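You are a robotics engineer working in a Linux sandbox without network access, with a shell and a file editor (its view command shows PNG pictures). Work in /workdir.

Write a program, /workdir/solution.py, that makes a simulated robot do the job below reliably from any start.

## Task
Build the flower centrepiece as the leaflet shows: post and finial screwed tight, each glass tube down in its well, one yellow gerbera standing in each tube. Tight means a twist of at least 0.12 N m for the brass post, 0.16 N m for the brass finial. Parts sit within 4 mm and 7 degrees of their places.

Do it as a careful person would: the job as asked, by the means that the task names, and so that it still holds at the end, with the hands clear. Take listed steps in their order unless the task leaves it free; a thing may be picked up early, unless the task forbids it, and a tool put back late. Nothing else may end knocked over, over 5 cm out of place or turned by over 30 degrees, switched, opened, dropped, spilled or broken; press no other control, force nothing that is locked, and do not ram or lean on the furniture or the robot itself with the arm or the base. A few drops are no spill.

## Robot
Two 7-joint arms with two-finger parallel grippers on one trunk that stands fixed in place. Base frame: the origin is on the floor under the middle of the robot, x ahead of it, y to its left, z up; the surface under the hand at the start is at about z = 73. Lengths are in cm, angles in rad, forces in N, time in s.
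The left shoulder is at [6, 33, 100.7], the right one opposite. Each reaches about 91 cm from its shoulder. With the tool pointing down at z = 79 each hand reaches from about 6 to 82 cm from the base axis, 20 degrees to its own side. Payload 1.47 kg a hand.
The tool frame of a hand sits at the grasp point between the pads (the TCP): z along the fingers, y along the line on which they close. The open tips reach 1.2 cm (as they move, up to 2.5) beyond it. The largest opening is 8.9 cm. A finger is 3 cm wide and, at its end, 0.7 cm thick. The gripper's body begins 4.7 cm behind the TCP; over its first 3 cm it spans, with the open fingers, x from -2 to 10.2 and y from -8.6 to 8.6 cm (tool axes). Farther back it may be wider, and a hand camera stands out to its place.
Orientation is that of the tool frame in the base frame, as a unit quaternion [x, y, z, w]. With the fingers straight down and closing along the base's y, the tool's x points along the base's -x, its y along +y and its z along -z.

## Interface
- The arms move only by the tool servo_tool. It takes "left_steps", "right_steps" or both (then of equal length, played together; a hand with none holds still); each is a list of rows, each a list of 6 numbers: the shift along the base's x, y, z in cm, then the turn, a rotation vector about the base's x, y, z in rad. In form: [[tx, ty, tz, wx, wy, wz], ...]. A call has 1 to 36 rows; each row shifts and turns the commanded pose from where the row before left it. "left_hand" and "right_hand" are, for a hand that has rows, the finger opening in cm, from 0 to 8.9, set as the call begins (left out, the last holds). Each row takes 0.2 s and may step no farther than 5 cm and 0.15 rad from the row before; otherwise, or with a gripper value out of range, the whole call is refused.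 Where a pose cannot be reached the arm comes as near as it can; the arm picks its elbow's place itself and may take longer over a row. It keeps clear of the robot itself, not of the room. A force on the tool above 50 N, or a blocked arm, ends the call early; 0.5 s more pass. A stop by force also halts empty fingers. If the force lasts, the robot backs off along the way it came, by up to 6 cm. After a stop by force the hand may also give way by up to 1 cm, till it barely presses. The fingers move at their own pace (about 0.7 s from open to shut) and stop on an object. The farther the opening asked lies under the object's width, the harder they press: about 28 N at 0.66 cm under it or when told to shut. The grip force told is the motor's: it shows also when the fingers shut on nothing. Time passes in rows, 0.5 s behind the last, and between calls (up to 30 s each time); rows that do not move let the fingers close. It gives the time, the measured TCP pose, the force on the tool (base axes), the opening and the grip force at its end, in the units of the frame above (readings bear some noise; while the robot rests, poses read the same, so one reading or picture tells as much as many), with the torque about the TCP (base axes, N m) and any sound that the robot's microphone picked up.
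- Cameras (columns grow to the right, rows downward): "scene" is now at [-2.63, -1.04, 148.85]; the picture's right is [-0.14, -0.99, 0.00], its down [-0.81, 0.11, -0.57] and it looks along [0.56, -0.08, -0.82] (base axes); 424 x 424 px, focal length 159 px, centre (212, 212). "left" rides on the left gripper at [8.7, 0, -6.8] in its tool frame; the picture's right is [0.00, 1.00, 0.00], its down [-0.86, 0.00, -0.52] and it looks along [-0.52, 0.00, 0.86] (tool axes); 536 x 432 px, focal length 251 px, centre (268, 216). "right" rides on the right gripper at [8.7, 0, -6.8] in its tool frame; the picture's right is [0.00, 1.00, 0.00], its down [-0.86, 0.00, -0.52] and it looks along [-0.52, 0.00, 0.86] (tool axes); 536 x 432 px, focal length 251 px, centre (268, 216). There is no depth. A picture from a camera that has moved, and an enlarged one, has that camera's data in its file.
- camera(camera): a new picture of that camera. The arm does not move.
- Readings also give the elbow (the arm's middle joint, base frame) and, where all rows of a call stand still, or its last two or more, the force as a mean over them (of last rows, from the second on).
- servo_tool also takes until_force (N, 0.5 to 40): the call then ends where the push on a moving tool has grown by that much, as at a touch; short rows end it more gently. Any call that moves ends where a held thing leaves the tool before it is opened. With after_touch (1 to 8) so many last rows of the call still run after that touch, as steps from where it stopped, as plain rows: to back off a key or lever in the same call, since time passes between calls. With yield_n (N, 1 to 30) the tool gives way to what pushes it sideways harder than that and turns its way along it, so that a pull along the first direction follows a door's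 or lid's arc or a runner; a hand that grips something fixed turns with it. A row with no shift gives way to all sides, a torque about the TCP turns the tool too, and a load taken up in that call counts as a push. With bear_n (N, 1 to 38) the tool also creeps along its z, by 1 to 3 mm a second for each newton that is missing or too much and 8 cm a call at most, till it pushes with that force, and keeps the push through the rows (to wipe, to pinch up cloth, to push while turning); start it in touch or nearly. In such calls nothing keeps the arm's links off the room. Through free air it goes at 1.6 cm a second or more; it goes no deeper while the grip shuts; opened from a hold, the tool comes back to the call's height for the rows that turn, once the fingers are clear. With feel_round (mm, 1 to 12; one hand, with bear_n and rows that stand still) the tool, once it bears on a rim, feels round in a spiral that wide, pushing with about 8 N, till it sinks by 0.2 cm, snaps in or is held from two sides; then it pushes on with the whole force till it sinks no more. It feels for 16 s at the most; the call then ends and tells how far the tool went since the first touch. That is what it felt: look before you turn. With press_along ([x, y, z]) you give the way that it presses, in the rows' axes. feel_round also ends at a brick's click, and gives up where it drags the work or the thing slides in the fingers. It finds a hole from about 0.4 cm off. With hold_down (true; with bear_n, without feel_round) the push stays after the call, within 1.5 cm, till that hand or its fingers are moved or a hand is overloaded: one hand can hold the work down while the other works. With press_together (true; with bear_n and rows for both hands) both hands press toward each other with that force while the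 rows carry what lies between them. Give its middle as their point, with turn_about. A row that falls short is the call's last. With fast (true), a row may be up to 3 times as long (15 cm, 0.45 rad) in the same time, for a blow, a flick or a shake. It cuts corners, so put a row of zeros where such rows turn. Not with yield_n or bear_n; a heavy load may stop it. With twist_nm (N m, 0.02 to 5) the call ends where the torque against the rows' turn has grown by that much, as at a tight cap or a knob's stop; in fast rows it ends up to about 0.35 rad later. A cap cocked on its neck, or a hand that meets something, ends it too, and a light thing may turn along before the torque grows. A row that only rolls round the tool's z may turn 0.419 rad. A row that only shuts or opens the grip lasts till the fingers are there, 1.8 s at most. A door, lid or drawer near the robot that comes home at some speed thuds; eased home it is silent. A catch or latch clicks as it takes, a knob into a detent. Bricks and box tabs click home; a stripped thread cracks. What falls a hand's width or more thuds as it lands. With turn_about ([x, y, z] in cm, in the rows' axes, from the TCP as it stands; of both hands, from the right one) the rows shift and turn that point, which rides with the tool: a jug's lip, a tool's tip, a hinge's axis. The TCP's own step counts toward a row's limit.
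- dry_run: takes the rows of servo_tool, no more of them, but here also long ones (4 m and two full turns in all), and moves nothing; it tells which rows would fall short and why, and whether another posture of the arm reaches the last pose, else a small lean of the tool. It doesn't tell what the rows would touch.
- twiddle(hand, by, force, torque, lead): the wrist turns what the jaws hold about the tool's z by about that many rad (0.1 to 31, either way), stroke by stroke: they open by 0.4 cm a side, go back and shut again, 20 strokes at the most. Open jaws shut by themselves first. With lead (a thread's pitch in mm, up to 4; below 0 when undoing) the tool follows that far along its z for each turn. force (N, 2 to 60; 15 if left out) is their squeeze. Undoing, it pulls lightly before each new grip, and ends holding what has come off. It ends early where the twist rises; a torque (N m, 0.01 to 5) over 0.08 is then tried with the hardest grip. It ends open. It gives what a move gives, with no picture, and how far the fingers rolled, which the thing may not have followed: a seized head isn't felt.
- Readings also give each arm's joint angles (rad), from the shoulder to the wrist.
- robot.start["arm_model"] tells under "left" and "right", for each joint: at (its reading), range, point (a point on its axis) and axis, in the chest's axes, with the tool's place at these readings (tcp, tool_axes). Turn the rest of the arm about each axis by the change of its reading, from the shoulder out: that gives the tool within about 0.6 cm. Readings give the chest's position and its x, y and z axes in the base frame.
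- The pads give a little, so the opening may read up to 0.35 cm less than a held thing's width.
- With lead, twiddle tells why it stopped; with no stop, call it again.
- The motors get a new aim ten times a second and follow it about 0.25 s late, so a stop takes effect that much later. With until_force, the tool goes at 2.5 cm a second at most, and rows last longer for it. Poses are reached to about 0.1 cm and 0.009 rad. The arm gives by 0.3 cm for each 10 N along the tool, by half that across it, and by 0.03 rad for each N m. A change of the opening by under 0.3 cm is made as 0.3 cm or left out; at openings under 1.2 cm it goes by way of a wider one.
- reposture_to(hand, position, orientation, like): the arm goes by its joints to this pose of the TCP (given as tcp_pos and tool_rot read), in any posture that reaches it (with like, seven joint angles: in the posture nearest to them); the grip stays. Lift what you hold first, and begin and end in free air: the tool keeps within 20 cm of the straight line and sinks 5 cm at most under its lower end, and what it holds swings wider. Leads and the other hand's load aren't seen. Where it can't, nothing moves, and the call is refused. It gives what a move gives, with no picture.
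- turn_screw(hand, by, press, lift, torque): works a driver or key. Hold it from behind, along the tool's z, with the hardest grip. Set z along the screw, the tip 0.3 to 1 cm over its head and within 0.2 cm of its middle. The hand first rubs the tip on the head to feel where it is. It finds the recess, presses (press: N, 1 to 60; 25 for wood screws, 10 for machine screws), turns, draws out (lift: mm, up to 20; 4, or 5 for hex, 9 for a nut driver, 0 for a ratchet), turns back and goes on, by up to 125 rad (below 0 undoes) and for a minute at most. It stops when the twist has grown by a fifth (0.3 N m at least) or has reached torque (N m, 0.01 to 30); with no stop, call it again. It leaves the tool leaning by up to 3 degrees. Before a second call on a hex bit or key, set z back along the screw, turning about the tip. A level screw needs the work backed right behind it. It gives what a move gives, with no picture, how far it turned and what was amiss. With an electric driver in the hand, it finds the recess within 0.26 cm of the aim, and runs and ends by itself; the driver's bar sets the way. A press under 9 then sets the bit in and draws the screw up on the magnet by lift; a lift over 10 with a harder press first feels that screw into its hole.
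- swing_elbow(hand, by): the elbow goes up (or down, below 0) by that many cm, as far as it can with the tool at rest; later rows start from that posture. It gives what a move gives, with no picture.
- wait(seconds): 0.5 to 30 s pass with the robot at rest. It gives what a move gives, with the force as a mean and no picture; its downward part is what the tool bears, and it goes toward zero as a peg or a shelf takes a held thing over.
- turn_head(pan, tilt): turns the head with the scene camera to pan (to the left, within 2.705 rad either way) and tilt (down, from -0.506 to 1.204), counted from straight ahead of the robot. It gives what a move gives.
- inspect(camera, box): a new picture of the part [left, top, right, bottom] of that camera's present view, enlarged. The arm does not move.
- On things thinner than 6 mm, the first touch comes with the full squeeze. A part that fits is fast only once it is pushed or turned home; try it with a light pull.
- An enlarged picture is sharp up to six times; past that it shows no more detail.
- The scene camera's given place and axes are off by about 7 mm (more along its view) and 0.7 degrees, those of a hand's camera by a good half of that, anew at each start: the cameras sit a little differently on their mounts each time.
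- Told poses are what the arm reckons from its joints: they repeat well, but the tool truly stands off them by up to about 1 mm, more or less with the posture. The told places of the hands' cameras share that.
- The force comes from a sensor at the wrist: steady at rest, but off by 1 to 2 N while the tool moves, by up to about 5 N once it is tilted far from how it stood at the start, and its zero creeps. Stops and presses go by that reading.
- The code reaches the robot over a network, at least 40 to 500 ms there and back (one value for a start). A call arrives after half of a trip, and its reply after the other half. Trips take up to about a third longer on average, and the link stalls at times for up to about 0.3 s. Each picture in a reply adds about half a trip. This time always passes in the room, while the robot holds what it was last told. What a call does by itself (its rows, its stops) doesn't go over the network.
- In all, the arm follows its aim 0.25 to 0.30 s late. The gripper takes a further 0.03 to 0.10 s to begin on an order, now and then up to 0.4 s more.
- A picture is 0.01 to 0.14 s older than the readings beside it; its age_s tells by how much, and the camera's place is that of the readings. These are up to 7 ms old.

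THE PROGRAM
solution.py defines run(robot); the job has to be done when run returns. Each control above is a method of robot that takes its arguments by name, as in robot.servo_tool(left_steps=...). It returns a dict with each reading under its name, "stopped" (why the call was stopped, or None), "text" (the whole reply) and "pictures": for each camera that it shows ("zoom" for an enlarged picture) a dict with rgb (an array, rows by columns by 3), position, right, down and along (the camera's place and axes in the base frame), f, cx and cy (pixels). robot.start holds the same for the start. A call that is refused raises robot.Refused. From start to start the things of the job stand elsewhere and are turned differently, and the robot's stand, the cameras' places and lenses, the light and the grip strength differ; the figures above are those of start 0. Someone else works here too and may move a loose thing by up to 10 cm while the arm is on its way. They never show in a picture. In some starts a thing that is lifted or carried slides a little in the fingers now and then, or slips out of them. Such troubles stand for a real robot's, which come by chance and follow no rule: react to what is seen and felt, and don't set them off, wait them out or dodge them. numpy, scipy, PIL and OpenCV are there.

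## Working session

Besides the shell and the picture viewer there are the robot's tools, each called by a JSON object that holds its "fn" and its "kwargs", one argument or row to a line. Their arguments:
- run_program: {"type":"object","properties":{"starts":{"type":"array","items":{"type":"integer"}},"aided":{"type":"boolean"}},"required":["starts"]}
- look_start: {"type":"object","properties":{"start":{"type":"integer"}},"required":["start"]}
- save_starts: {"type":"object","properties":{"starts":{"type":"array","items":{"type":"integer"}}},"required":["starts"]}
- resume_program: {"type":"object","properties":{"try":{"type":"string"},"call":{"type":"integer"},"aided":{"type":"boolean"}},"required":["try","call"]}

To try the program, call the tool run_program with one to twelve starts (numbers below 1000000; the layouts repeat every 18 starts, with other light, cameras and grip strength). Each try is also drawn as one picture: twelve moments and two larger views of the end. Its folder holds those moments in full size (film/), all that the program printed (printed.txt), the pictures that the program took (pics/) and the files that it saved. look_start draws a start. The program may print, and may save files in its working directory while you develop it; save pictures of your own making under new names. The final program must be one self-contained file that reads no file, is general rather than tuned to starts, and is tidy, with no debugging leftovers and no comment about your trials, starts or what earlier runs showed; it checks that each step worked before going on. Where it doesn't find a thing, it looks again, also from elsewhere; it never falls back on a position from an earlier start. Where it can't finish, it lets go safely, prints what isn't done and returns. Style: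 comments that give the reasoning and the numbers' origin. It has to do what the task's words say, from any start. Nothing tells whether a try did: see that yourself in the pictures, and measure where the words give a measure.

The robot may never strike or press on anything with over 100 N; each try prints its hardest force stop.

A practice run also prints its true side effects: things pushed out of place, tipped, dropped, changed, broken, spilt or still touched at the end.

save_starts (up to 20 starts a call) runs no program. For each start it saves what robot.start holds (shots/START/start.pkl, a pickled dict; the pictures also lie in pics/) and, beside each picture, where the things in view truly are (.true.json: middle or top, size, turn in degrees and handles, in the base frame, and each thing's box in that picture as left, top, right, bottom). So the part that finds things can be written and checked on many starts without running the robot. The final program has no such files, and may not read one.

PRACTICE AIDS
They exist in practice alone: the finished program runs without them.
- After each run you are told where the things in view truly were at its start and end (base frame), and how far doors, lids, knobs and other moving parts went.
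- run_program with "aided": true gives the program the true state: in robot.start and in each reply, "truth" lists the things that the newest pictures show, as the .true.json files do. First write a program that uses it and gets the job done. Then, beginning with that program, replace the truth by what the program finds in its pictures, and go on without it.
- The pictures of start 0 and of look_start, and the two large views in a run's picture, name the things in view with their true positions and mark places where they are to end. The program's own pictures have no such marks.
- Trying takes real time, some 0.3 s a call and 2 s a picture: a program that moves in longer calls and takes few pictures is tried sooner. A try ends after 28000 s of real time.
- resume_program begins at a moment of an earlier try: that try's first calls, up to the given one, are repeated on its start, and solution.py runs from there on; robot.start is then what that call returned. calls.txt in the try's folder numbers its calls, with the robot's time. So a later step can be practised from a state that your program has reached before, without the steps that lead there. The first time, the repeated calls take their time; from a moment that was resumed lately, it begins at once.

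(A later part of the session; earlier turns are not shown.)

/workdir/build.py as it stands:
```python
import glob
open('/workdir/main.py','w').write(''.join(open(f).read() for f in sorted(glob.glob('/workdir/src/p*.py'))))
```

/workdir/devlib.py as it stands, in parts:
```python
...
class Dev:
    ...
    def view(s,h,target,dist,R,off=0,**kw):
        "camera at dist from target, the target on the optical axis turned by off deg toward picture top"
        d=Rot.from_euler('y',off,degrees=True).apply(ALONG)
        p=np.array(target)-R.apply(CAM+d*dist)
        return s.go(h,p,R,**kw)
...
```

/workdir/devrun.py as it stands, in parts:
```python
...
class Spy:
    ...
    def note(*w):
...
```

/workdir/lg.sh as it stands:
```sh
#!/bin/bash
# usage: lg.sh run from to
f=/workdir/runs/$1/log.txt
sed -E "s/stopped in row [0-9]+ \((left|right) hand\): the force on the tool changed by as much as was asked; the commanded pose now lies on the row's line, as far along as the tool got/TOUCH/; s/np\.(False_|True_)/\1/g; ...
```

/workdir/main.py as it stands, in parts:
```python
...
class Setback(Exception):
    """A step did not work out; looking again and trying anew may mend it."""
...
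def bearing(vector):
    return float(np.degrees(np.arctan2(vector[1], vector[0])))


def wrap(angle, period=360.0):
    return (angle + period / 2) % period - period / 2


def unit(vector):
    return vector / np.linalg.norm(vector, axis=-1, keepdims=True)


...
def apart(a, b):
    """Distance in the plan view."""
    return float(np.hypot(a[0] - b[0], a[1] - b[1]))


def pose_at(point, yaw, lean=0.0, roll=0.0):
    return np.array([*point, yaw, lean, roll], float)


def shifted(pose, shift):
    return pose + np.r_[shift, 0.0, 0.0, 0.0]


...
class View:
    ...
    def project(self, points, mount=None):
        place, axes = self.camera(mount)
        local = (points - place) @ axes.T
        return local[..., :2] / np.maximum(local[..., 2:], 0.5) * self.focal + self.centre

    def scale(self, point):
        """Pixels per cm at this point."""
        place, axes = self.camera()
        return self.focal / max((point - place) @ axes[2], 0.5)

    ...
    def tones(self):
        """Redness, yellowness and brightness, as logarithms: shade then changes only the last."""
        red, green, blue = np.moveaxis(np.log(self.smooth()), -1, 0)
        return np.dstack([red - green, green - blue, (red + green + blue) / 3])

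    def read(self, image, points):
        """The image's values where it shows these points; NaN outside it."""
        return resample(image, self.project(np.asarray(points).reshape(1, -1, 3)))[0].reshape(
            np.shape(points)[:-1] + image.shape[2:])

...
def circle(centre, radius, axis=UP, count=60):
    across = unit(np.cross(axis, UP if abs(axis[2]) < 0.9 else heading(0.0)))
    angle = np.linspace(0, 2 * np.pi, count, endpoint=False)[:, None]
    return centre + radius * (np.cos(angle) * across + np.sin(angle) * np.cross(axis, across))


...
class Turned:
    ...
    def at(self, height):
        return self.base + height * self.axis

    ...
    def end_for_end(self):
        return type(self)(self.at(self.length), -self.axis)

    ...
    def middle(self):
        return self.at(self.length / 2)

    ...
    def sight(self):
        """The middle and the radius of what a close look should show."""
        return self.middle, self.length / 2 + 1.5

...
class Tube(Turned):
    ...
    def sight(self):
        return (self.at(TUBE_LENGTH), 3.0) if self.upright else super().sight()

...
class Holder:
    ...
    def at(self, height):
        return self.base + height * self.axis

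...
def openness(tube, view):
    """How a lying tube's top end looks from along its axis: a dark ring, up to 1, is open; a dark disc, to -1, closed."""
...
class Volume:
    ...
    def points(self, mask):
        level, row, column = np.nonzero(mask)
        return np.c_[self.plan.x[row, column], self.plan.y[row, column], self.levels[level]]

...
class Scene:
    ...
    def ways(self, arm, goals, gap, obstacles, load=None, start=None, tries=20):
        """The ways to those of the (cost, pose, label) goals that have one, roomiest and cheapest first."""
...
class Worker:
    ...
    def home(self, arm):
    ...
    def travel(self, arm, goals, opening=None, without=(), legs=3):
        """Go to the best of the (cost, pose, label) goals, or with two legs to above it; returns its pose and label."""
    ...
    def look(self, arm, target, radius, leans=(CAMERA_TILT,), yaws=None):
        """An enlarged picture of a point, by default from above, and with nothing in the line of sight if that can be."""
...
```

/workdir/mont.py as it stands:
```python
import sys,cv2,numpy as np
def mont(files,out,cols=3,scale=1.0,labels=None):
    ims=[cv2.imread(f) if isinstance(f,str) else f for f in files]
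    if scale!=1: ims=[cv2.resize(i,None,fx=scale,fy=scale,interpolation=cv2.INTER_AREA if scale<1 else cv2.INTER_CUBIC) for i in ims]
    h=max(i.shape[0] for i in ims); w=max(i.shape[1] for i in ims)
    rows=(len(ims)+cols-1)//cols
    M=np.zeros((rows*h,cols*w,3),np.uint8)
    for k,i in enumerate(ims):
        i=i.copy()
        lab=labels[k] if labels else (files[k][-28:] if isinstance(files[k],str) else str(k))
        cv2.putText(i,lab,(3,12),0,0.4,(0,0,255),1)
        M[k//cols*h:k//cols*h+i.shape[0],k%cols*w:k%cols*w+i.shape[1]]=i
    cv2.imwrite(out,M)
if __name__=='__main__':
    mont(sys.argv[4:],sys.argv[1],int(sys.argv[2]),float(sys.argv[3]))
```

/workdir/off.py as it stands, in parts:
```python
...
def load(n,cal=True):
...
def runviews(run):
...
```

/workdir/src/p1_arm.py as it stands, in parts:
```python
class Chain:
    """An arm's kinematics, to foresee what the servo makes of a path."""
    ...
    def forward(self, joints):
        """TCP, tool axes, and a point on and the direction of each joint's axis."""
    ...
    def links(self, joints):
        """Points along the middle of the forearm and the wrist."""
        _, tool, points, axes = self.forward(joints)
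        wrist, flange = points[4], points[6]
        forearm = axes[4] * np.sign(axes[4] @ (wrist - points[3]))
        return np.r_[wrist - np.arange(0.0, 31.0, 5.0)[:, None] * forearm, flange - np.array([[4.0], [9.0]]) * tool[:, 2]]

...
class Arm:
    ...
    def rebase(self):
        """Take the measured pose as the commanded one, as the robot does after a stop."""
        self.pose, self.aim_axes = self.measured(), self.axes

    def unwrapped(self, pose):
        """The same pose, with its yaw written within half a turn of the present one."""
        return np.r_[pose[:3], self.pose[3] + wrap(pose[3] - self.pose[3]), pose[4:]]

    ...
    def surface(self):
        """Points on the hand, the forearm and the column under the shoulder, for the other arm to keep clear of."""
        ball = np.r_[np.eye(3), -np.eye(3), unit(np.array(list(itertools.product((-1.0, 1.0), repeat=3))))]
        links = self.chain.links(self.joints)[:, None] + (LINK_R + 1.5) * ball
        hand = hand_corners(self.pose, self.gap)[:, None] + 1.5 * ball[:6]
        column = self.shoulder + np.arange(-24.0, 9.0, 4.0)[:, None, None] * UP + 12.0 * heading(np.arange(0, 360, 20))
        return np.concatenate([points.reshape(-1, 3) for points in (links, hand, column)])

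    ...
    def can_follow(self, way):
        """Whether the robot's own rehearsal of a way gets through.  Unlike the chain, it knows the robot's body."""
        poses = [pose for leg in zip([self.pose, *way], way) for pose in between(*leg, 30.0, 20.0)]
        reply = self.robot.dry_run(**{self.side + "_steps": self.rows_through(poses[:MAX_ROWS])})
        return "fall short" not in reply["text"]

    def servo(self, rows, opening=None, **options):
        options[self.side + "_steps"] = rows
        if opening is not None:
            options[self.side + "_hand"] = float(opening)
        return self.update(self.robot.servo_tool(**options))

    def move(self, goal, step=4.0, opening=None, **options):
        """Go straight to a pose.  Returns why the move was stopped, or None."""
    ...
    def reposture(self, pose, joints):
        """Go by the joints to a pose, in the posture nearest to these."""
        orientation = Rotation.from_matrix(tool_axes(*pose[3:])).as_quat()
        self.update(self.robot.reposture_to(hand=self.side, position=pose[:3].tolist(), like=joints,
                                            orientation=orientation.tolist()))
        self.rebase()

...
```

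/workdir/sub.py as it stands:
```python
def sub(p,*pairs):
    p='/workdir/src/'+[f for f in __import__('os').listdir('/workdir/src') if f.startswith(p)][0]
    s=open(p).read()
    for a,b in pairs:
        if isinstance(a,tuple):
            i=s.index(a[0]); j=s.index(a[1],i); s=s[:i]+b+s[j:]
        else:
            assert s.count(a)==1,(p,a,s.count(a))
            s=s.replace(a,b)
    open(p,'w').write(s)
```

View /workdir/view/a.png

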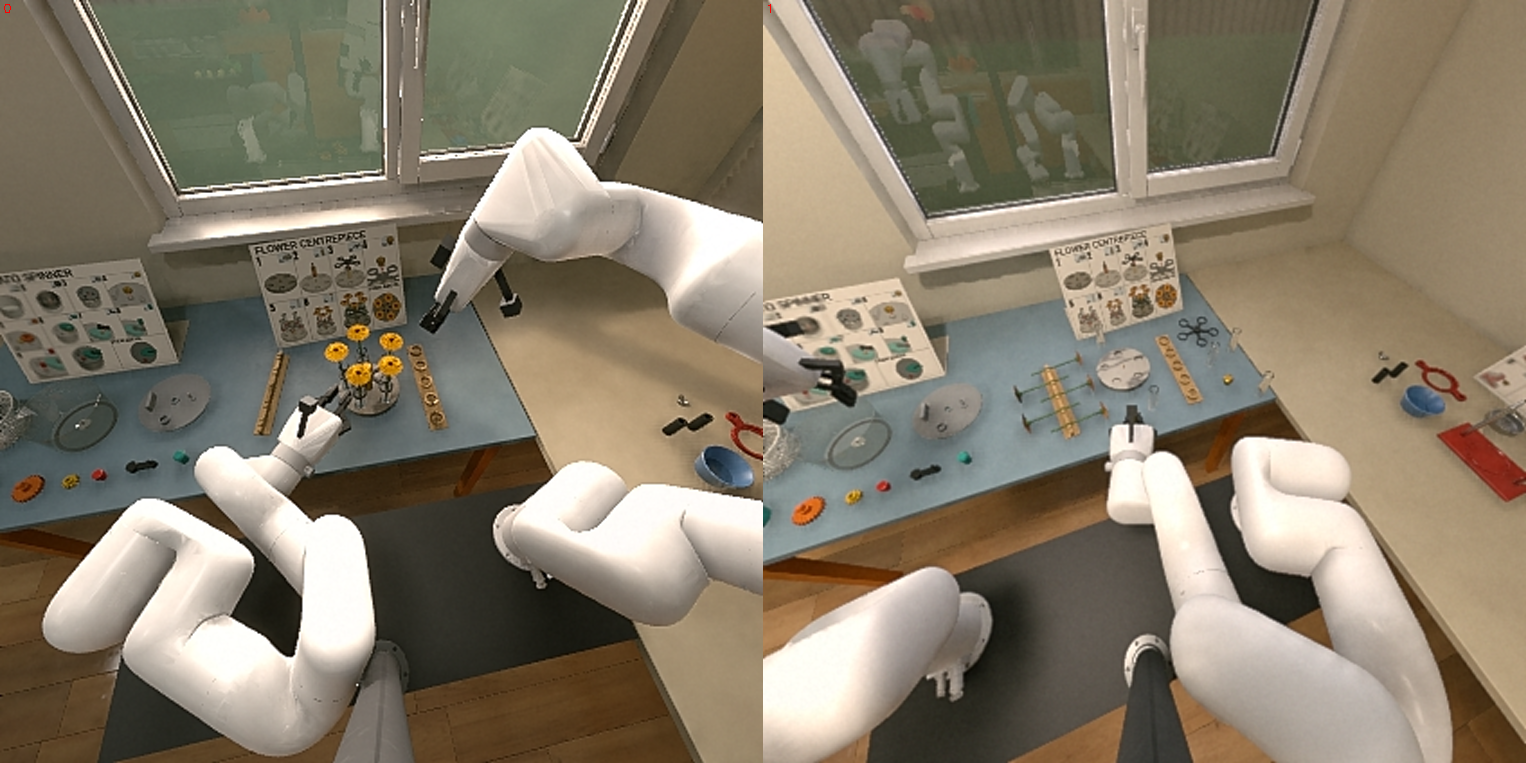

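```bash
cd /workdir && cat > t14.py <<'E'
from off import *
import json
s=pickle.load(open('shots/0/start.pkl','rb'))
for n,px in (('037_start54/pics/904_scene',(385/1.8,665/1.8)),('038_start44/pics/266_scene',((1147-763)/1.8,660/1.8))):
    c=json.load(open(f'runs/{n}.json')); r=np.array(c['along'])+np.array(c['right'])*(px[0]-212)/c['f']+np.array(c['down'])*(px[1]-212)/c['f']; print(np.array(c['position'])+r*(74-c['position'][2])/r[2])
for side,q in (('left',[-0.991, -1.623, 2.114, 2.819, 0.564, -1.412, 1.408]),('right',[-0.457, -1.241, 2.011, 2.786, 0.202, 0.23, 1.778]),('right',[0.476, -0.614, -0.175, 2.302, 0.12, 1.161, 2.471])):
    ch=Chain(s,side); q=np.array(q); tcp,tool,P,A=ch.forward(q); L=ch.links(q)
    print(tcp,'\n',np.c_[np.r_[P[2:4],L],np.hypot(np.r_[P[2:4],L][:,0]+8.5,np.r_[P[2:4],L][:,1])].round(1))
E
python3 t14.py
```

```text
[-8.638 -0.86  74.   ]
[-10.008  -0.528  74.   ]
[37.643  1.541 89.775] 
 [[-10.    8.5  99.2   8.6]
 [ -6.2   6.2  96.5   6.6]
 [ 23.5  23.1  88.6  39.5]
 [ 19.8  19.9  89.2  34.6]
 [ 16.   16.6  89.8  29.6]
 [ 12.3  13.4  90.3  24.7]
 [  8.5  10.1  90.9  19.8]
 [  4.8   6.9  91.5  14.9]
 [  1.    3.6  92.1  10.2]
 [ 23.1  13.7  89.6  34.4]
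 [ 19.2  16.9  89.5  32.5]]
[ 35.894 -12.221  79.223] 
 [[-18.9 -20.8 110.2  23.2]
 [-17.4 -16.2 108.1  18.5]
 [ 12.8 -11.7  90.8  24.3]
 [  8.4 -11.3  93.   20.3]
 [  3.9 -10.9  95.2  16.5]
 [ -0.6 -10.4  97.5  13.1]
 [ -5.  -10.   99.7  10.6]
 [ -9.5  -9.5 101.9   9.6]
 [-13.9  -9.1 104.1  10.6]
 [ 19.6  -6.3  87.   28.8]
 [ 15.4  -4.7  89.1  24.3]]
[ 40.327 -19.64  109.98 ] 
 [[ -9.  -40.7 124.6  40.8]
 [ -4.8 -39.6 127.6  39.8]
 [ 28.3 -28.5 131.   46.6]
 [ 23.7 -30.2 131.7  44.1]
 [ 19.  -31.9 132.3  42.1]
 [ 14.3 -33.6 132.9  40.6]
 [  9.6 -35.2 133.5  39.6]
 [  5.  -36.9 134.1  39.3]
 [  0.3 -38.6 134.7  39.6]
 [ 36.5 -25.1 127.8  51.5]
 [ 35.5 -26.5 132.5  51.4]]
```

```bash
cd /workdir && W=200 ./lg.sh 035_start55 160 1100 | grep -E "confirm.*False|end|out of reach|PRINT"; cat > t14.py <<'E'
from off import *
get,D=runviews('035_start55/')
import re
ids=[int(m[1])-1 for m in re.finditer(r'v(\d+) end ',open('runs/035_start55/log.txt').read())]
print(ids)
for i in ids: print(i,D['views'][i]['pose'])
mont([get(i).rgb[:,:,::-1] for i in [32]+ids[:7]],'view/a.png',4,0.75)
E
python3 t14.py
```

```text
#222 v57 confirm [ 63.08 -24.14 74.3 ] False 0.81 
 #226 servo_tool: right hand out of reach, approached as far as the arm can: row 12 (row 12: the arm is stretched; short by 0.4 cm and 0.0 rad)
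#229 v58 end 0.5 0.07 
 #230 servo_tool: right hand out of reach, approached as far as the arm can: row 1 (row 1: the arm is stretched; short by 1.1 cm and 0.0 rad)
#236 v59 end 0.57 0.37 
#236 v59 ends [ 68. -23.3 74.3] [0.98 0.18 0. ] [(0.43333333333333335), (0.2)] TRUE [68.0, -23.3, 74.3] yaw -80.0 tilt 90 z [72.7, 75.8]
#243 v60 confirm [ 31.92 -46.16 74.3 ] False 0.46 
#249 v61 end 0.22 0.0 
#255 v62 end 0.05 0.0 
#255 v62 ends [ 36.9 -46.1 74.3] [1. 0. 0.] [(0.21666666666666667), (0.05)] TRUE [35.2, -34.3, 78.0] yaw -126.0 tilt 0 z [73.0, 83.0]
#261 v63 confirm [26.82 -1.83 74.3 ] False 0.31 
#268 v64 confirm [ 35.19 -46.2 74.3 ] False 0.42 
#274 v65 end 0.22 0.0 
#280 v66 end 0.25 0.12 
#280 v66 ends [ 40.2 -46.2 74.3] [ 1. 0.01 -0. ] [(0.21666666666666667), (0.13333333333333333)] TRUE [35.2, -34.3, 78.0] yaw -126.0 tilt 0 z [73.0, 83.0]
#286 v67 confirm [79.09 11.72 74.3 ] False 0.29 
#292 v68 confirm [ 64.17 -46.17 74.3 ] False 0.52 
#299 v69 end 0.28 0.42 
#299 v69 ends [ 69.2 -46.2 74.3] [1. 0. 0.] [0.0, (-0.13333333333333336)] TRUE [68.0, -23.3, 74.3] yaw -80.0 tilt 90 z [72.7, 75.8]
#304 v70 confirm [48.91 40.57 74.3 ] False 0.27 
#717 v108 PRINT Setback: no loose tube is to be seen. 
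#788 v128 confirm [ 62.65 -24.22 74.3 ] False 0.79 
#794 v129 end 0.52 0.02 
#800 v130 end 0.55 0.4 
#800 v130 ends [ 67.6 -23.3 74.3] [0.98 0.17 0. ] [(0.5), (0.15000000000000002)] TRUE [68.0, -23.3, 74.3] yaw -80.0 tilt 90 z [72.7, 75.8]
#805 v131 confirm [48.84 40.08 74.3 ] False 0.31 
#811 v132 confirm [28.63 2.81 74.3 ] False 0.23 
#811 v132 PRINT Setback: no loose tube is to be seen. 
#884 v152 confirm [ 63.09 -24.15 74.3 ] False 0.83 
 #888 servo_tool: right hand out of reach, approached as far as the arm can: row 12 (row 12: the arm is stretched; short by 0.5 cm and 0.0 rad)
#891 v153 end 0.53 0.03 
 #892 servo_tool: right hand out of reach, approached as far as the arm can: row 1 (row 1: the arm is stretched; short by 1.2 cm and 0.0 rad)
#898 v154 end 0.57 0.37 
#898 v154 ends [ 68. -23.3 74.3] [0.98 0.17 0. ] [(0.5), (0.2)] TRUE [68.0, -23.3, 74.3] yaw -80.0 tilt 90 z [72.7, 75.8]
#904 v155 confirm [ 37.89 -46.15 74.3 ] False 0.43 
#910 v156 end 0.2 0.0 
#916 v157 end 0.25 0.1 
#916 v157 ends [ 42.9 -46.1 74.3] [ 1. 0. -0.] [(0.2), (0.15)] TRUE [45.9, -13.6, 79.0] yaw -126.0 tilt 0 z [74.0, 84.0]
#922 v158 confirm [ 34.08 -46.17 74.3 ] False 0.44 
#928 v159 end 0.22 0.0 
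#934 v160 end 0.0 0.0 
#934 v160 ends [ 39.1 -46.2 74.3] [1. 0. 0.] [(0.21666666666666667), (0.0)] TRUE [45.9, -13.6, 79.0] yaw -126.0 tilt 0 z [74.0, 84.0]
#934 v160 PRINT Setback: no loose tube is to be seen. 
#1005 v180 confirm [ 62.59 -24.22 74.3 ] False 0.83 
#1011 v181 end 0.15 0.0 
#1017 v182 end 0.55 0.42 
#1017 v182 ends [ 67.5 -23.3 74.3] [0.98 0.17 0. ] [(0.15), (0.13333333333333336)] TRUE [68.0, -23.3, 74.3] yaw -80.0 tilt 90 z [72.7, 75.8]
#1024 v183 confirm [ 31.47 -46.16 74.3 ] False 0.42 
#1030 v184 end 0.22 0.0 
#1036 v185 end 0.03 0.0 
#1036 v185 ends [ 36.5 -46.1 74.3] [1. 0. 0.] [(0.21666666666666667), (0.03333333333333333)] TRUE [45.9, -13.6, 79.0] yaw -126.0 tilt 0 z [74.0, 84.0]
#1042 v186 confirm [ 35.94 -46.13 74.3 ] False 0.46 
#1048 v187 end 0.22 0.0 
#1054 v188 end 0.25 0.0 
#1054 v188 ends [ 40.9 -46.1 74.3] [1. 0. 0.] [(0.21666666666666667), (0.25)] TRUE [45.9, -13.6, 79.0] yaw -126.0 tilt 0 z [74.0, 84.0]
#1054 v188 PRINT Setback: no loose tube is to be seen. 
#1060 v188 PRINT Not done: tube 5, flower 1, flower 2, flower 3, flower 4, flower 5, last look. 
[33, 57, 58, 60, 61, 64, 65, 68, 128, 129, 152, 153, 155, 156, 158, 159, 180, 181, 183, 184, 186, 187]
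33 [ 75.656 -20.834  86.255  30.04   -2.      0.   ]
57 [ 75.633 -20.81   86.255  30.102  -2.      0.   ]
58 [ 57.992 -23.249  85.529 170.102 -12.      0.   ]
60 [ 47.083 -46.125  85.529   0.118 -12.      0.   ]
61 [  27.075  -47.932   85.529 -159.882  -12.       0.   ]
64 [ 50.353 -46.115  85.529   0.34  -12.      0.   ]
65 [  30.03   -46.235   85.529 -179.66   -12.       0.   ]
68 [  59.011  -46.192   85.529 -179.802  -12.       0.   ]
128 [ 75.21  -20.908  86.255  30.028  -2.      0.   ]
129 [ 57.567 -23.324  85.529 170.028 -12.      0.   ]
152 [ 75.646 -20.833  86.254  30.048  -2.      0.   ]
153 [ 58.003 -23.254  85.528 170.048 -12.      0.   ]
155 [ 53.054 -46.11   85.529   0.16  -12.      0.   ]
156 [  32.731  -46.166   85.529 -179.84   -12.       0.   ]
158 [ 49.241 -46.129  85.529   0.165 -12.      0.   ]
159 [  29.234  -47.952   85.529 -159.835  -12.       0.   ]
180 [ 75.147 -20.901  86.255  30.06   -2.      0.   ]
181 [ 57.505 -23.327  85.529 170.06  -12.      0.   ]
183 [ 46.631 -46.107  85.53    0.187 -12.      0.   ]
184 [  26.625  -47.937   85.529 -159.813  -12.       0.   ]
186 [ 51.098 -46.088  85.529   0.146 -12.      0.   ]
187 [  30.775  -46.139   85.529 -179.854  -12.       0.   ]
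```

View /workdir/view/a.png

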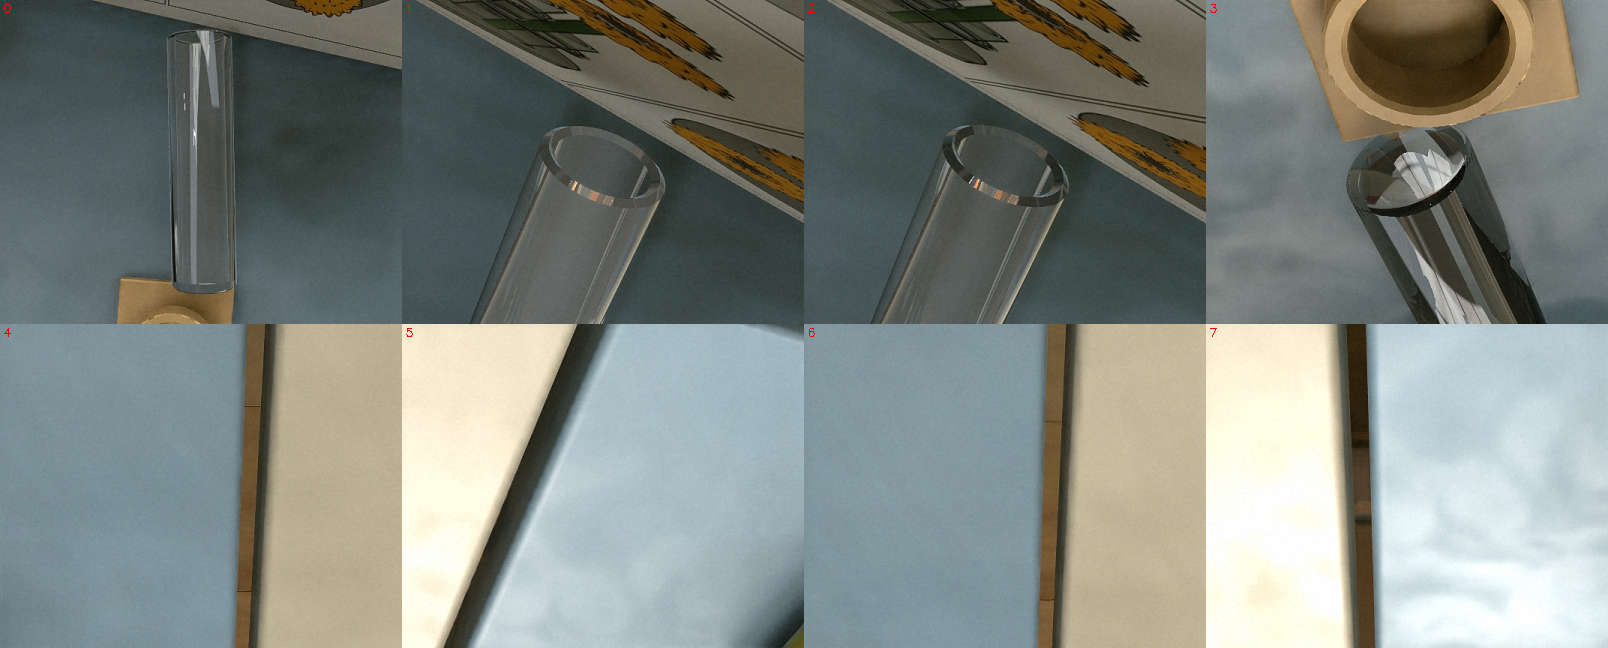

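```bash
cd /workdir && cat > t15.py <<'E'
from off import *
import re
def ends():
    for d in sorted(glob.glob('runs/0*_start*/')):
        run=d.split('/')[1]
        if not os.path.exists(d+'views.pkl') or not os.path.exists(d+'log.txt'): continue
        txt=open(d+'log.txt').read()
        if ' ends ' not in txt: continue
        get=None; last=[]
        for l in txt.split('\n'):
            m=re.match(r'#\d+ t\d+ v(\d+) end ',l)
            if m: last.append(int(m[1])-1)
            m=re.match(r'#\d+ t\d+ v(\d+) ends \[(.*?)\] \[(.*?)\] (\[.*?\])(.*)',l)
            if m:
                if len(last)>=2 and last[-1]==int(m[1])-1 and last[-2]==last[-1]-1:
                    if get is None: get,D=runviews(run+'/')
                    mid,ax=(np.array(m[k].split(),float) for k in(2,3)); sc=eval(m[4])
                    t=re.search(r'TRUE \[(\S+), (\S+), (\S+)\]',m[5]); real=bool(t) and np.linalg.norm(np.array([float(t[k]) for k in(1,2,3)])-mid)<2
                    yield run,Tube(mid-5*unit(ax),ax),[get(i) for i in last[-2:]],sc,real
                last=[]
if __name__=='__main__':
    ims=[]
    for run,tube,V,sc,real in ends():
        print(run,tube.middle,np.round(sc,2),real)
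        if real:
            k=int(np.argmax(sc)); pair=[]
            for j in(k,1-k):
                v=V[j]; t=[tube,tube.end_for_end()][j]; u,w=v.project(t.at(10)).astype(int); r=int(2*v.scale(t.at(10)))
                im=cv2.getRectSubPix(v.rgb,(2*r,2*r),(float(u),float(w))); pair.append(cv2.resize(im,(150,150))[:,:,::-1])
            ims.append(np.vstack(pair))
    print(len(ims)); mont(ims,'view/a.png',12,0.9)
E
python3 t15.py | awk '{printf "%s | ", $0} NR%2==0{print ""}'
```

```text
026_start19 [ 68.  -23.2  74.3] [0.48 0.07] True | 026_start19 [ 68.  -23.2  74.3] [0.5  0.08] True | 
026_start28 [ 36.1 -24.9  74.3] [ 0.78 -0.22] True | 027_start6 [ 40.7 -13.8  74.3] [ 0.8  -0.23] True | 
027_start8 [ 49.6 -23.4  74.3] [ 0.8  -0.45] True | 027_start8 [ 49.7 -23.4  74.3] [ 0.78 -0.47] True | 
027_start9 [ 45.9 -36.2  74.3] [-0.05  0.77] True | 027_start9 [ 45.5 -35.7  74.3] [-0.37  0.72] True | 
027_start9 [ 45.5 -35.8  74.3] [-0.37  0.72] True | 027_start9 [ 37.2 -19.4  74.3] [ 0.83 -0.33] True | 
035_start46 [ 36.1 -25.   74.3] [ 0.82 -0.4 ] True | 035_start46 [ 36.1 -24.9  74.3] [ 0.78 -0.38] True | 
035_start46 [ 36.2 -24.7  74.3] [ 0.72 -0.23] True | 035_start46 [ 36.2 -24.7  74.3] [ 0.72 -0.27] True | 
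035_start55 [ 68.  -23.3  74.3] [0.43 0.2 ] True | 035_start55 [ 36.9 -46.1  74.3] [0.22 0.05] False | 
035_start55 [ 40.2 -46.2  74.3] [0.22 0.13] False | 035_start55 [ 67.6 -23.3  74.3] [0.5  0.15] True | 
035_start55 [ 68.  -23.3  74.3] [0.5 0.2] True | 035_start55 [ 42.9 -46.1  74.3] [0.2  0.15] False | 
035_start55 [ 39.1 -46.2  74.3] [0.22 0.  ] False | 035_start55 [ 67.5 -23.3  74.3] [0.15 0.13] True | 
035_start55 [ 36.5 -46.1  74.3] [0.22 0.03] False | 035_start55 [ 40.9 -46.1  74.3] [0.22 0.25] False | 
18 | 
```

View /workdir/view/a.png

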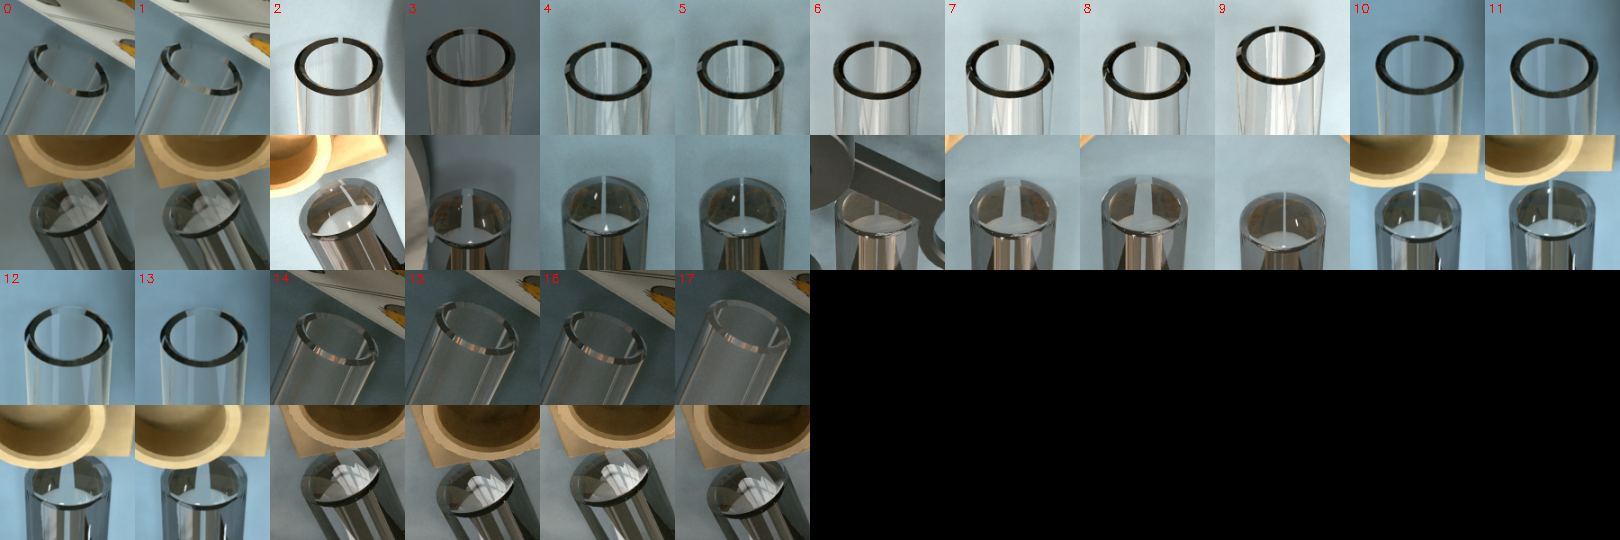

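```bash
cd /workdir && cat > t16.py <<'E'
from t15 import *
def feats(tube,view):
    b=view.tones()[...,2].copy()
    out=[]
    # mouth
    disc=lambda a: np.concatenate([circle(tube.at(10+a),r,tube.axis,30) for r in(0.2,0.4,0.6,0.75)])
    out.append(min(np.nanstd(view.read(b,disc(a))) for a in np.arange(-0.6,0.61,0.1)))
    side=np.cross(UP,tube.axis)
    body=np.array([tube.at(10-a)+s*side for a in np.arange(1.5,3.5,0.2) for s in np.arange(-1.0,1.01,0.1)])
    x=view.read(b,body); out.append(np.nanstd(x))
    around=np.array([tube.at(10-a)+s*side for a in np.arange(1.5,3.5,0.2) for s in (-1.9,-1.7,1.7,1.9)])
    out.append(np.nanmedian(view.read(b,around))-np.nanpercentile(x,25))
    return out
for run,tube,V,sc,real in ends():
    k=int(np.argmax(sc)); T=[tube,tube.end_for_end()]
    print(run,real,np.round(feats(T[k],V[k]),2),np.round(feats(T[1-k],V[1-k]),2))
E
python3 t16.py; cat runs/0[23]*/log.txt | grep -E "confirm.*False" | awk '{print $(NF)}' | tr -d '[]' | sort -n | tr '\n' ' '
```

```text
026_start19 True [0.04 0.07 0.13] [0.3  0.31 0.8 ]
026_start19 True [0.04 0.05 0.13] [0.29 0.31 0.76]
026_start28 True [0.1  0.08 0.08] [0.28 0.44 1.05]
027_start6 True [ 0.06  0.07 -0.05] [0.18 0.34 0.88]
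027_start8 True [0.09 0.12 0.08] [0.29 0.23 0.87]
027_start8 True [0.1  0.12 0.05] [0.28 0.29 0.87]
027_start9 True [0.09 0.12 0.06] [0.15 0.29 0.35]
027_start9 True [0.09 0.11 0.08] [0.28 0.31 0.55]
027_start9 True [0.09 0.11 0.08] [0.31 0.31 0.55]
027_start9 True [0.09 0.09 0.1 ] [0.2 0.3 0.8]
035_start46 True [0.07 0.07 0.12] [0.27 0.33 0.67]
035_start46 True [0.07 0.07 0.09] [0.27 0.34 0.65]
035_start46 True [0.07 0.06 0.08] [0.37 0.34 0.64]
035_start46 True [0.07 0.06 0.08] [0.38 0.33 0.66]
035_start55 True [ 0.07  0.07 -0.01] [0.36 0.41 0.77]
035_start55 False [0.04 0.21 0.09] [0.02 0.04 0.01]
035_start55 False [0.06 0.2  0.09] [0.2  0.47 0.15]
035_start55 True [0.06 0.07 0.02] [0.34 0.45 0.77]
035_start55 True [0.09 0.07 0.  ] [0.37 0.41 0.72]
035_start55 False [0.04 0.18 0.11] [0.07 0.39 0.17]
035_start55 False [0.09 0.22 0.1 ] [ 0.02  0.03 -0.02]
035_start55 True [ 0.05  0.07 -0.18] [0.35 0.46 0.8 ]
035_start55 False [0.06 0.21 0.09] [0.02 0.04 0.03]
035_start55 False [0.07 0.44 0.18] [0.06 0.2  0.1 ]
0.15 0.17 0.17 0.21 0.21 0.21 0.21 0.21 0.23 0.23 0.23 0.23 0.23 0.25 0.25 0.25 0.27 0.27 0.27 0.27 0.27 0.27 0.27 0.29 0.29 0.29 0.31 0.31 0.31 0.31 0.35 0.35 0.4 0.4 0.4 0.4 0.4 0.4 0.4 0.4 0.42 0.42 0.42 0.42 0.42 0.42 0.42 0.42 0.42 0.42 0.42 0.42 0.42 0.43 0.44 0.44 0.44 0.44 0.44 0.44 0.44 0.46 0.46 0.46 0.46 0.46 0.46 0.46 0.46 0.48 0.5 0.5 0.5 0.5 0.52 0.54 0.56 0.58 0.62 0.67 0.71 0.71 0.73 0.73 0.73 0.75 0.75 0.75 0.75 0.77 0.77 0.77 0.79 0.79 0.79 0.79 0.81 0.81 0.81 0.83 0.83 0.83 0.83 0.83 0.85 0.85 0.88 0.88 
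```

```bash
cd /workdir && python3 - <<'E'
from sub import sub
sub('p5',(("def openness(","class Volume"),'''def gloom(tube, view):
    """How much darker than the table a lying tube looks behind its top end, seen from beyond that end.

    Behind the open end the glass is clear, under 0.15; behind the closed end it is dark, over 0.35.
    """
    brightness, side = view.tones()[..., 2].copy(), np.cross(UP, tube.axis)
    middles = np.linspace(tube.at(TUBE_LENGTH - 3.5), tube.at(TUBE_LENGTH - 1.5), 10)[:, None]
    inside, beside = (view.read(brightness, middles + np.array(offsets)[:, None] * side)
                      for offsets in (np.linspace(-1.0, 1.0, 21), (-1.9, -1.7, 1.7, 1.9)))
    return np.nanmedian(beside) - np.nanpercentile(inside, 25)


'''))
sub('p7',(("        elif share > 0.4:","    def examine"),'''        elif share > 0.4:  # a lying tube's sides match by 0.55 and more, the table's edge by 0.5 at most
            ends = [tube, tube.end_for_end()]
            glooms = [self.see_end(arm, one) for one in ends]
            note("ends", tube.middle.round(1), tube.axis.round(2), glooms)
            if np.ptp(glooms) > 0.1 and (max(glooms) > 0.3 or share > 0.65):
                self.scene.loose.append(ends[int(np.argmin(glooms))])

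    def see_end(self, arm, tube):
        """The gloom behind a lying tube's top end; midway between open and closed if the camera does not get there."""
        yaws = bearing(tube.axis) + np.array([0.0, -20.0, 20.0])
        for yaws, leans in ((yaws, (-12.0, -2.0)), (yaws + 180.0, (72.0,))):
            with contextlib.suppress(Setback):
                return gloom(tube, self.look(arm, tube.at(TUBE_LENGTH - 1.0), 3.5, leans, yaws))
        return 0.25

'''),
("""            view = self.look(arm, *tube.sight())
        except NoWay:""","""            view = self.look(arm, *tube.sight())
        except Setback:"""),
(("    def home(self, arm):","    def travel("),'''    def home(self, arm):
        """Bring a hand high over its end of the table, with the arm in its best posture."""
        goal = arm.unwrapped(pose_at(HOME[arm.side], 0.0))
        if apart(arm.pose, goal) < 0.5 and arm.pose[2] > goal[2] - 0.5:
            return
        # A move by the joints sags and swings wide, so it may only begin high up: right above the hand
        # where its reach and the other arm allow that, else part of the way home.
        above = shifted(arm.pose, max(goal[2] - arm.pose[2], 0.0) * UP)
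        highs = [(5.0 * share, above + share * (goal - above), None) for share in (0.0, 0.15, 0.3, 0.6, 1.0)]
        for pose in next(self.scene.ways(arm, highs, arm.gap, self.obstacles(arm), arm.load), [[]])[0]:
            if not alike(pose, arm.pose, 0.05) and arm.move(pose):
                break
        for _, pose, _ in highs:  # where no way was foreseen, or it was cut short, feel for one
            if arm.tcp[2] < goal[2] - 4.0:
                note("feel home", pose.round(0))
                arm.rebase()
                arm.move(pose, until_force=8.0)
        arm.rebase()
        if arm.tcp[2] < goal[2] - 4.0:
            raise Setback(f"the {arm.side} hand does not get clear")
        try:
            arm.reposture(goal, HOME_JOINTS)
        except self.robot.Refused:  # by its joints the hand would stray too far: bring it there straight first
            arm.move(arm.unwrapped(goal))
            arm.rebase()
            with contextlib.suppress(self.robot.Refused):
                arm.reposture(goal, HOME_JOINTS)

    def obstacles(self, arm, without=()):
        other = self.left if arm is self.right else self.right
        return np.concatenate([self.scene.obstacles(without), other.surface(), MAST])

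'''),
("""                if not arm.can_follow(way):
                    note("dry run refuses", way[-1].round(0))
                    continue
""",""),
("                    if np.abs(pose - arm.pose).max() > 0.01:\n","                    if not alike(pose, arm.pose, 0.05):\n"),
("HOME_JOINTS = [","""# Points round the head's mast, well out from it: the servo stops an elbow 10 cm from its middle.
MAST = np.concatenate([circle(np.array([-10.0, 0.0, z]), 8.0, count=16) for z in np.arange(TABLE, 150.0, 3.0)])
HOME_JOINTS = ["""))
sub('p0',("""def alike(pose, other):
    return np.linalg.norm(pose[:3] - other[:3]) < 2.0 and np.abs(wrap(pose[3:] - other[3:])).max() < 8.0""",
"""def alike(pose, other, within=2.0):
    return np.linalg.norm(pose[:3] - other[:3]) < within and np.abs(wrap(pose[3:] - other[3:])).max() < 4 * within"""))
sub('p1',(("    def can_follow","    def servo("),""),
("""        self.points = np.array(model["point"])""","""        self.limits[3, 0] = 0.63  # the elbow is straight at 0.4 rad; this gives up the last centimetre of reach
        self.points = np.array(model["point"])"""),
("""Points along the middle of the forearm and the wrist.""","""Points along the middle of the elbow, the forearm and the wrist."""),
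("""        return np.r_[wrist - np.arange(0.0, 31.0, 5.0)[:, None] * forearm, flange - np.array([[4.0], [9.0]]) * tool[:, 2]]""",
"""        return np.r_[points[2:4], wrist - np.arange(0.0, 36.0, 5.0)[:, None] * forearm,
                     flange - np.array([[4.0], [9.0]]) * tool[:, 2]]"""))
E
for s in 44 48; do W=200 ./lg.sh 035_start$s 600 1000 | grep -E "grip flower|plant|head|stem" | head -20; done
```

```text
#773 v110 grip flower [ 10. 1.6 180. 18.02 0. 2.6 0. ] 
#793 v112 stem [-0.1 -0.02 -0. ] [[0.94 0.85]] est [ 60. -21.77 94.87] TRUE [60.0, -21.7, 94.9] yaw -35.0 tilt 0 z [86.7, 103.1]
#799 v112 plant [-0.01 0.05 0.08] [ 58.7 -21. 86.7 145. -71.8 0. ] [-0.7 -0.2 0.4] est [ 59.92 -21.77 84.59] TRUE [60.0, -21.7, 84.5] yaw -35.0 tilt 1 z [76.3, 92.7]
#808 v113 head [1.] (1.8,-6.0 t8)
#815 v115 grip flower [12.1 1.6 0. -9.09 12. 2.6 0. ] 
#834 v117 stem [ 0.11 -0.15 -0. ] [[0.96 0.83]] est [ 64.33 -16.36 100.93] TRUE [64.3, -16.2, 101.0] yaw -54.0 tilt 0 z [92.8, 109.2]
#840 v117 plant [0.01 0.02 0.13] [ 63.2 -15.4 86.6 -40. 80.8 0. ] [-0.8 -0.3 0.5] est [ 64.28 -16.29 82.69] TRUE [64.3, -16.3, 82.6] yaw -55.0 tilt 0 z [74.4, 90.8]
#849 v118 head [0.97] (1.8,-6.0 t8) (6.6,0.2 t5)
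#856 v120 grip flower [ 11.9 1.6 0. -17.73 0. 2.6 0. ] 
#875 v122 stem [ 0.1 -0.31 0.02] [[0.96 0.88]] est [ 53.33 -19.37 100.89] TRUE [53.2, -19.2, 100.9] yaw -40.0 tilt 1 z [92.7, 109.2]
#880 v122 plant [ 0.07 -0.01 0.01] [ 52.4 -18.6 86.7 -40. 72.4 0. ] [-0.6 -0.4 1. ] est [ 53.36 -19.43 82.71] TRUE [53.4, -19.4, 82.6] yaw -40.0 tilt 0 z [74.4, 90.8]
#889 v123 head [1.] (-5.2,-3.7 t4) (1.8,-6.0 t8) (6.6,0.2 t5)
#896 v125 grip flower [ 11.9 1.6 0. -17.89 0. 2.6 0. ] 
#915 v127 stem [ 0.24 -0.06 -0. ] [[0.96 0.83]] est [ 60.3 -10.43 101. ] TRUE [60.3, -10.3, 101.1] yaw -30.0 tilt 0 z [92.9, 109.4]
#919 v127 plant [ 0.05 0.04 -0.01] [ 59. -9.7 86.7 -30. 72.1 0. ] [-1.1 -0.4 0.4] est [ 60.37 -10.4 82.72] TRUE [60.4, -10.3, 82.6] yaw -30.0 tilt 0 z [74.4, 90.8]
#928 v128 head [0.97] (-5.2,-3.7 t4) (1.8,-6.0 t8) (2.1,6.4 t5) (6.6,0.2 t5)
#935 v130 grip flower [ 11.9 1.6 0. -17.68 0. 2.6 0. ] 
#954 v132 stem [ 0.1 -0.12 -0. ] [[0.96 0.85]] est [ 53.57 -12.35 101.03] TRUE [53.5, -12.2, 101.0] yaw -35.0 tilt 0 z [92.9, 109.2]
#959 v132 plant [ 0.07 -0.02 0.11] [ 52.4 -11.5 86.7 -35. 72.1 0. ] [-1. 0. 0.2] est [ 53.65 -12.34 82.72] TRUE [53.7, -12.3, 82.6] yaw -35.0 tilt 0 z [74.4, 90.8]
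#968 v133 head [0.99] (-5.2,-3.7 t4) (-4.8,4.5 t5) (1.8,-6.0 t8) (2.1,6.4 t5) (6.6,0.2 t5)
#612 v86 stem [ 0.07 -0.05 -0.01] [[0.96 0.83]] est [ 65.41 -12.94 100.96] TRUE [65.4, -12.9, 100.9] yaw -40.0 tilt 0 z [92.7, 109.1]
#617 v86 plant [ 0.01 -0.02 0.13] [ 64.2 -11.9 86.7 -40. 72.4 0. ] [-0.3 0.2 1.8] est [ 65.39 -12.93 82.74] TRUE [65.4, -12.9, 82.6] yaw -40.0 tilt 0 z [74.4, 90.8]
#626 v87 head [0.98] (4.1,5.2 t4) (6.1,-2.0 t6) (-0.4,-6.5 t8)
#633 v89 grip flower [ 11.9 1.6 0. -17.69 0. 2.6 0. ] 
#652 v91 stem [ 0.09 -0.33 0.01] [[0.96 0.88]] est [ 55.6 -18.9 100.95] TRUE [55.4, -18.7, 100.9] yaw -39.0 tilt 1 z [92.7, 109.1]
#657 v91 plant [ 0.04 -0. 0.13] [ 54.7 -18.1 86.7 -40. 72.5 0. ] [-0.7 0.6 1.2] est [ 55.7 -18.9 82.81] TRUE [55.7, -18.9, 82.6] yaw -39.0 tilt 0 z [74.4, 90.8]
#666 v92 head [1.] (4.1,5.2 t4) (6.1,-2.0 t6) (-6.3,-1.5 t6) (-0.4,-6.5 t8)
#673 v94 grip flower [ 11.9 1.6 0. -17.32 0. 2.6 0. ] 
#692 v96 stem [ 0.2 0.04 -0.03] [[0.96 0.85]] est [ 58.29 -12.34 100.93] TRUE [58.3, -12.3, 100.9] yaw -34.0 tilt 2 z [92.7, 109.2]
#698 v96 plant [ 0.04 -0.03 0.06] [ 57. -11.5 86.7 -35. 73. 0. ] [-0.5 0.4 1.6] est [ 58.32 -12.41 82.78] TRUE [58.3, -12.4, 82.6] yaw -35.0 tilt 0 z [74.4, 90.8]
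#707 v97 head [0.99] (4.2,5.2 t4) (-3.1,5.7 t5) (6.2,-2.0 t6) (-6.2,-1.5 t6) (-0.3,-6.5 t8)
#711 v98 head [1.] (4.2,5.2 t4) (-3.1,5.7 t5) (6.2,-2.0 t6) (-6.2,-1.5 t6) (-0.3,-6.5 t8)
#711 v98 head [1.] (4.2,5.2 t4) (-3.1,5.7 t5) (6.2,-2.0 t6) (-6.2,-1.5 t6) (-0.3,-6.5 t8)
#711 v98 head [1.] (4.2,5.2 t4) (-3.1,5.7 t5) (6.2,-2.0 t6) (-6.2,-1.5 t6) (-0.3,-6.5 t8)
#711 v98 head [1.] (4.2,5.2 t4) (-3.1,5.7 t5) (6.2,-2.0 t6) (-6.2,-1.5 t6) (-0.3,-6.5 t8)
#711 v98 head [1.] (4.2,5.2 t4) (-3.1,5.7 t5) (6.2,-2.0 t6) (-6.2,-1.5 t6) (-0.3,-6.5 t8)
```

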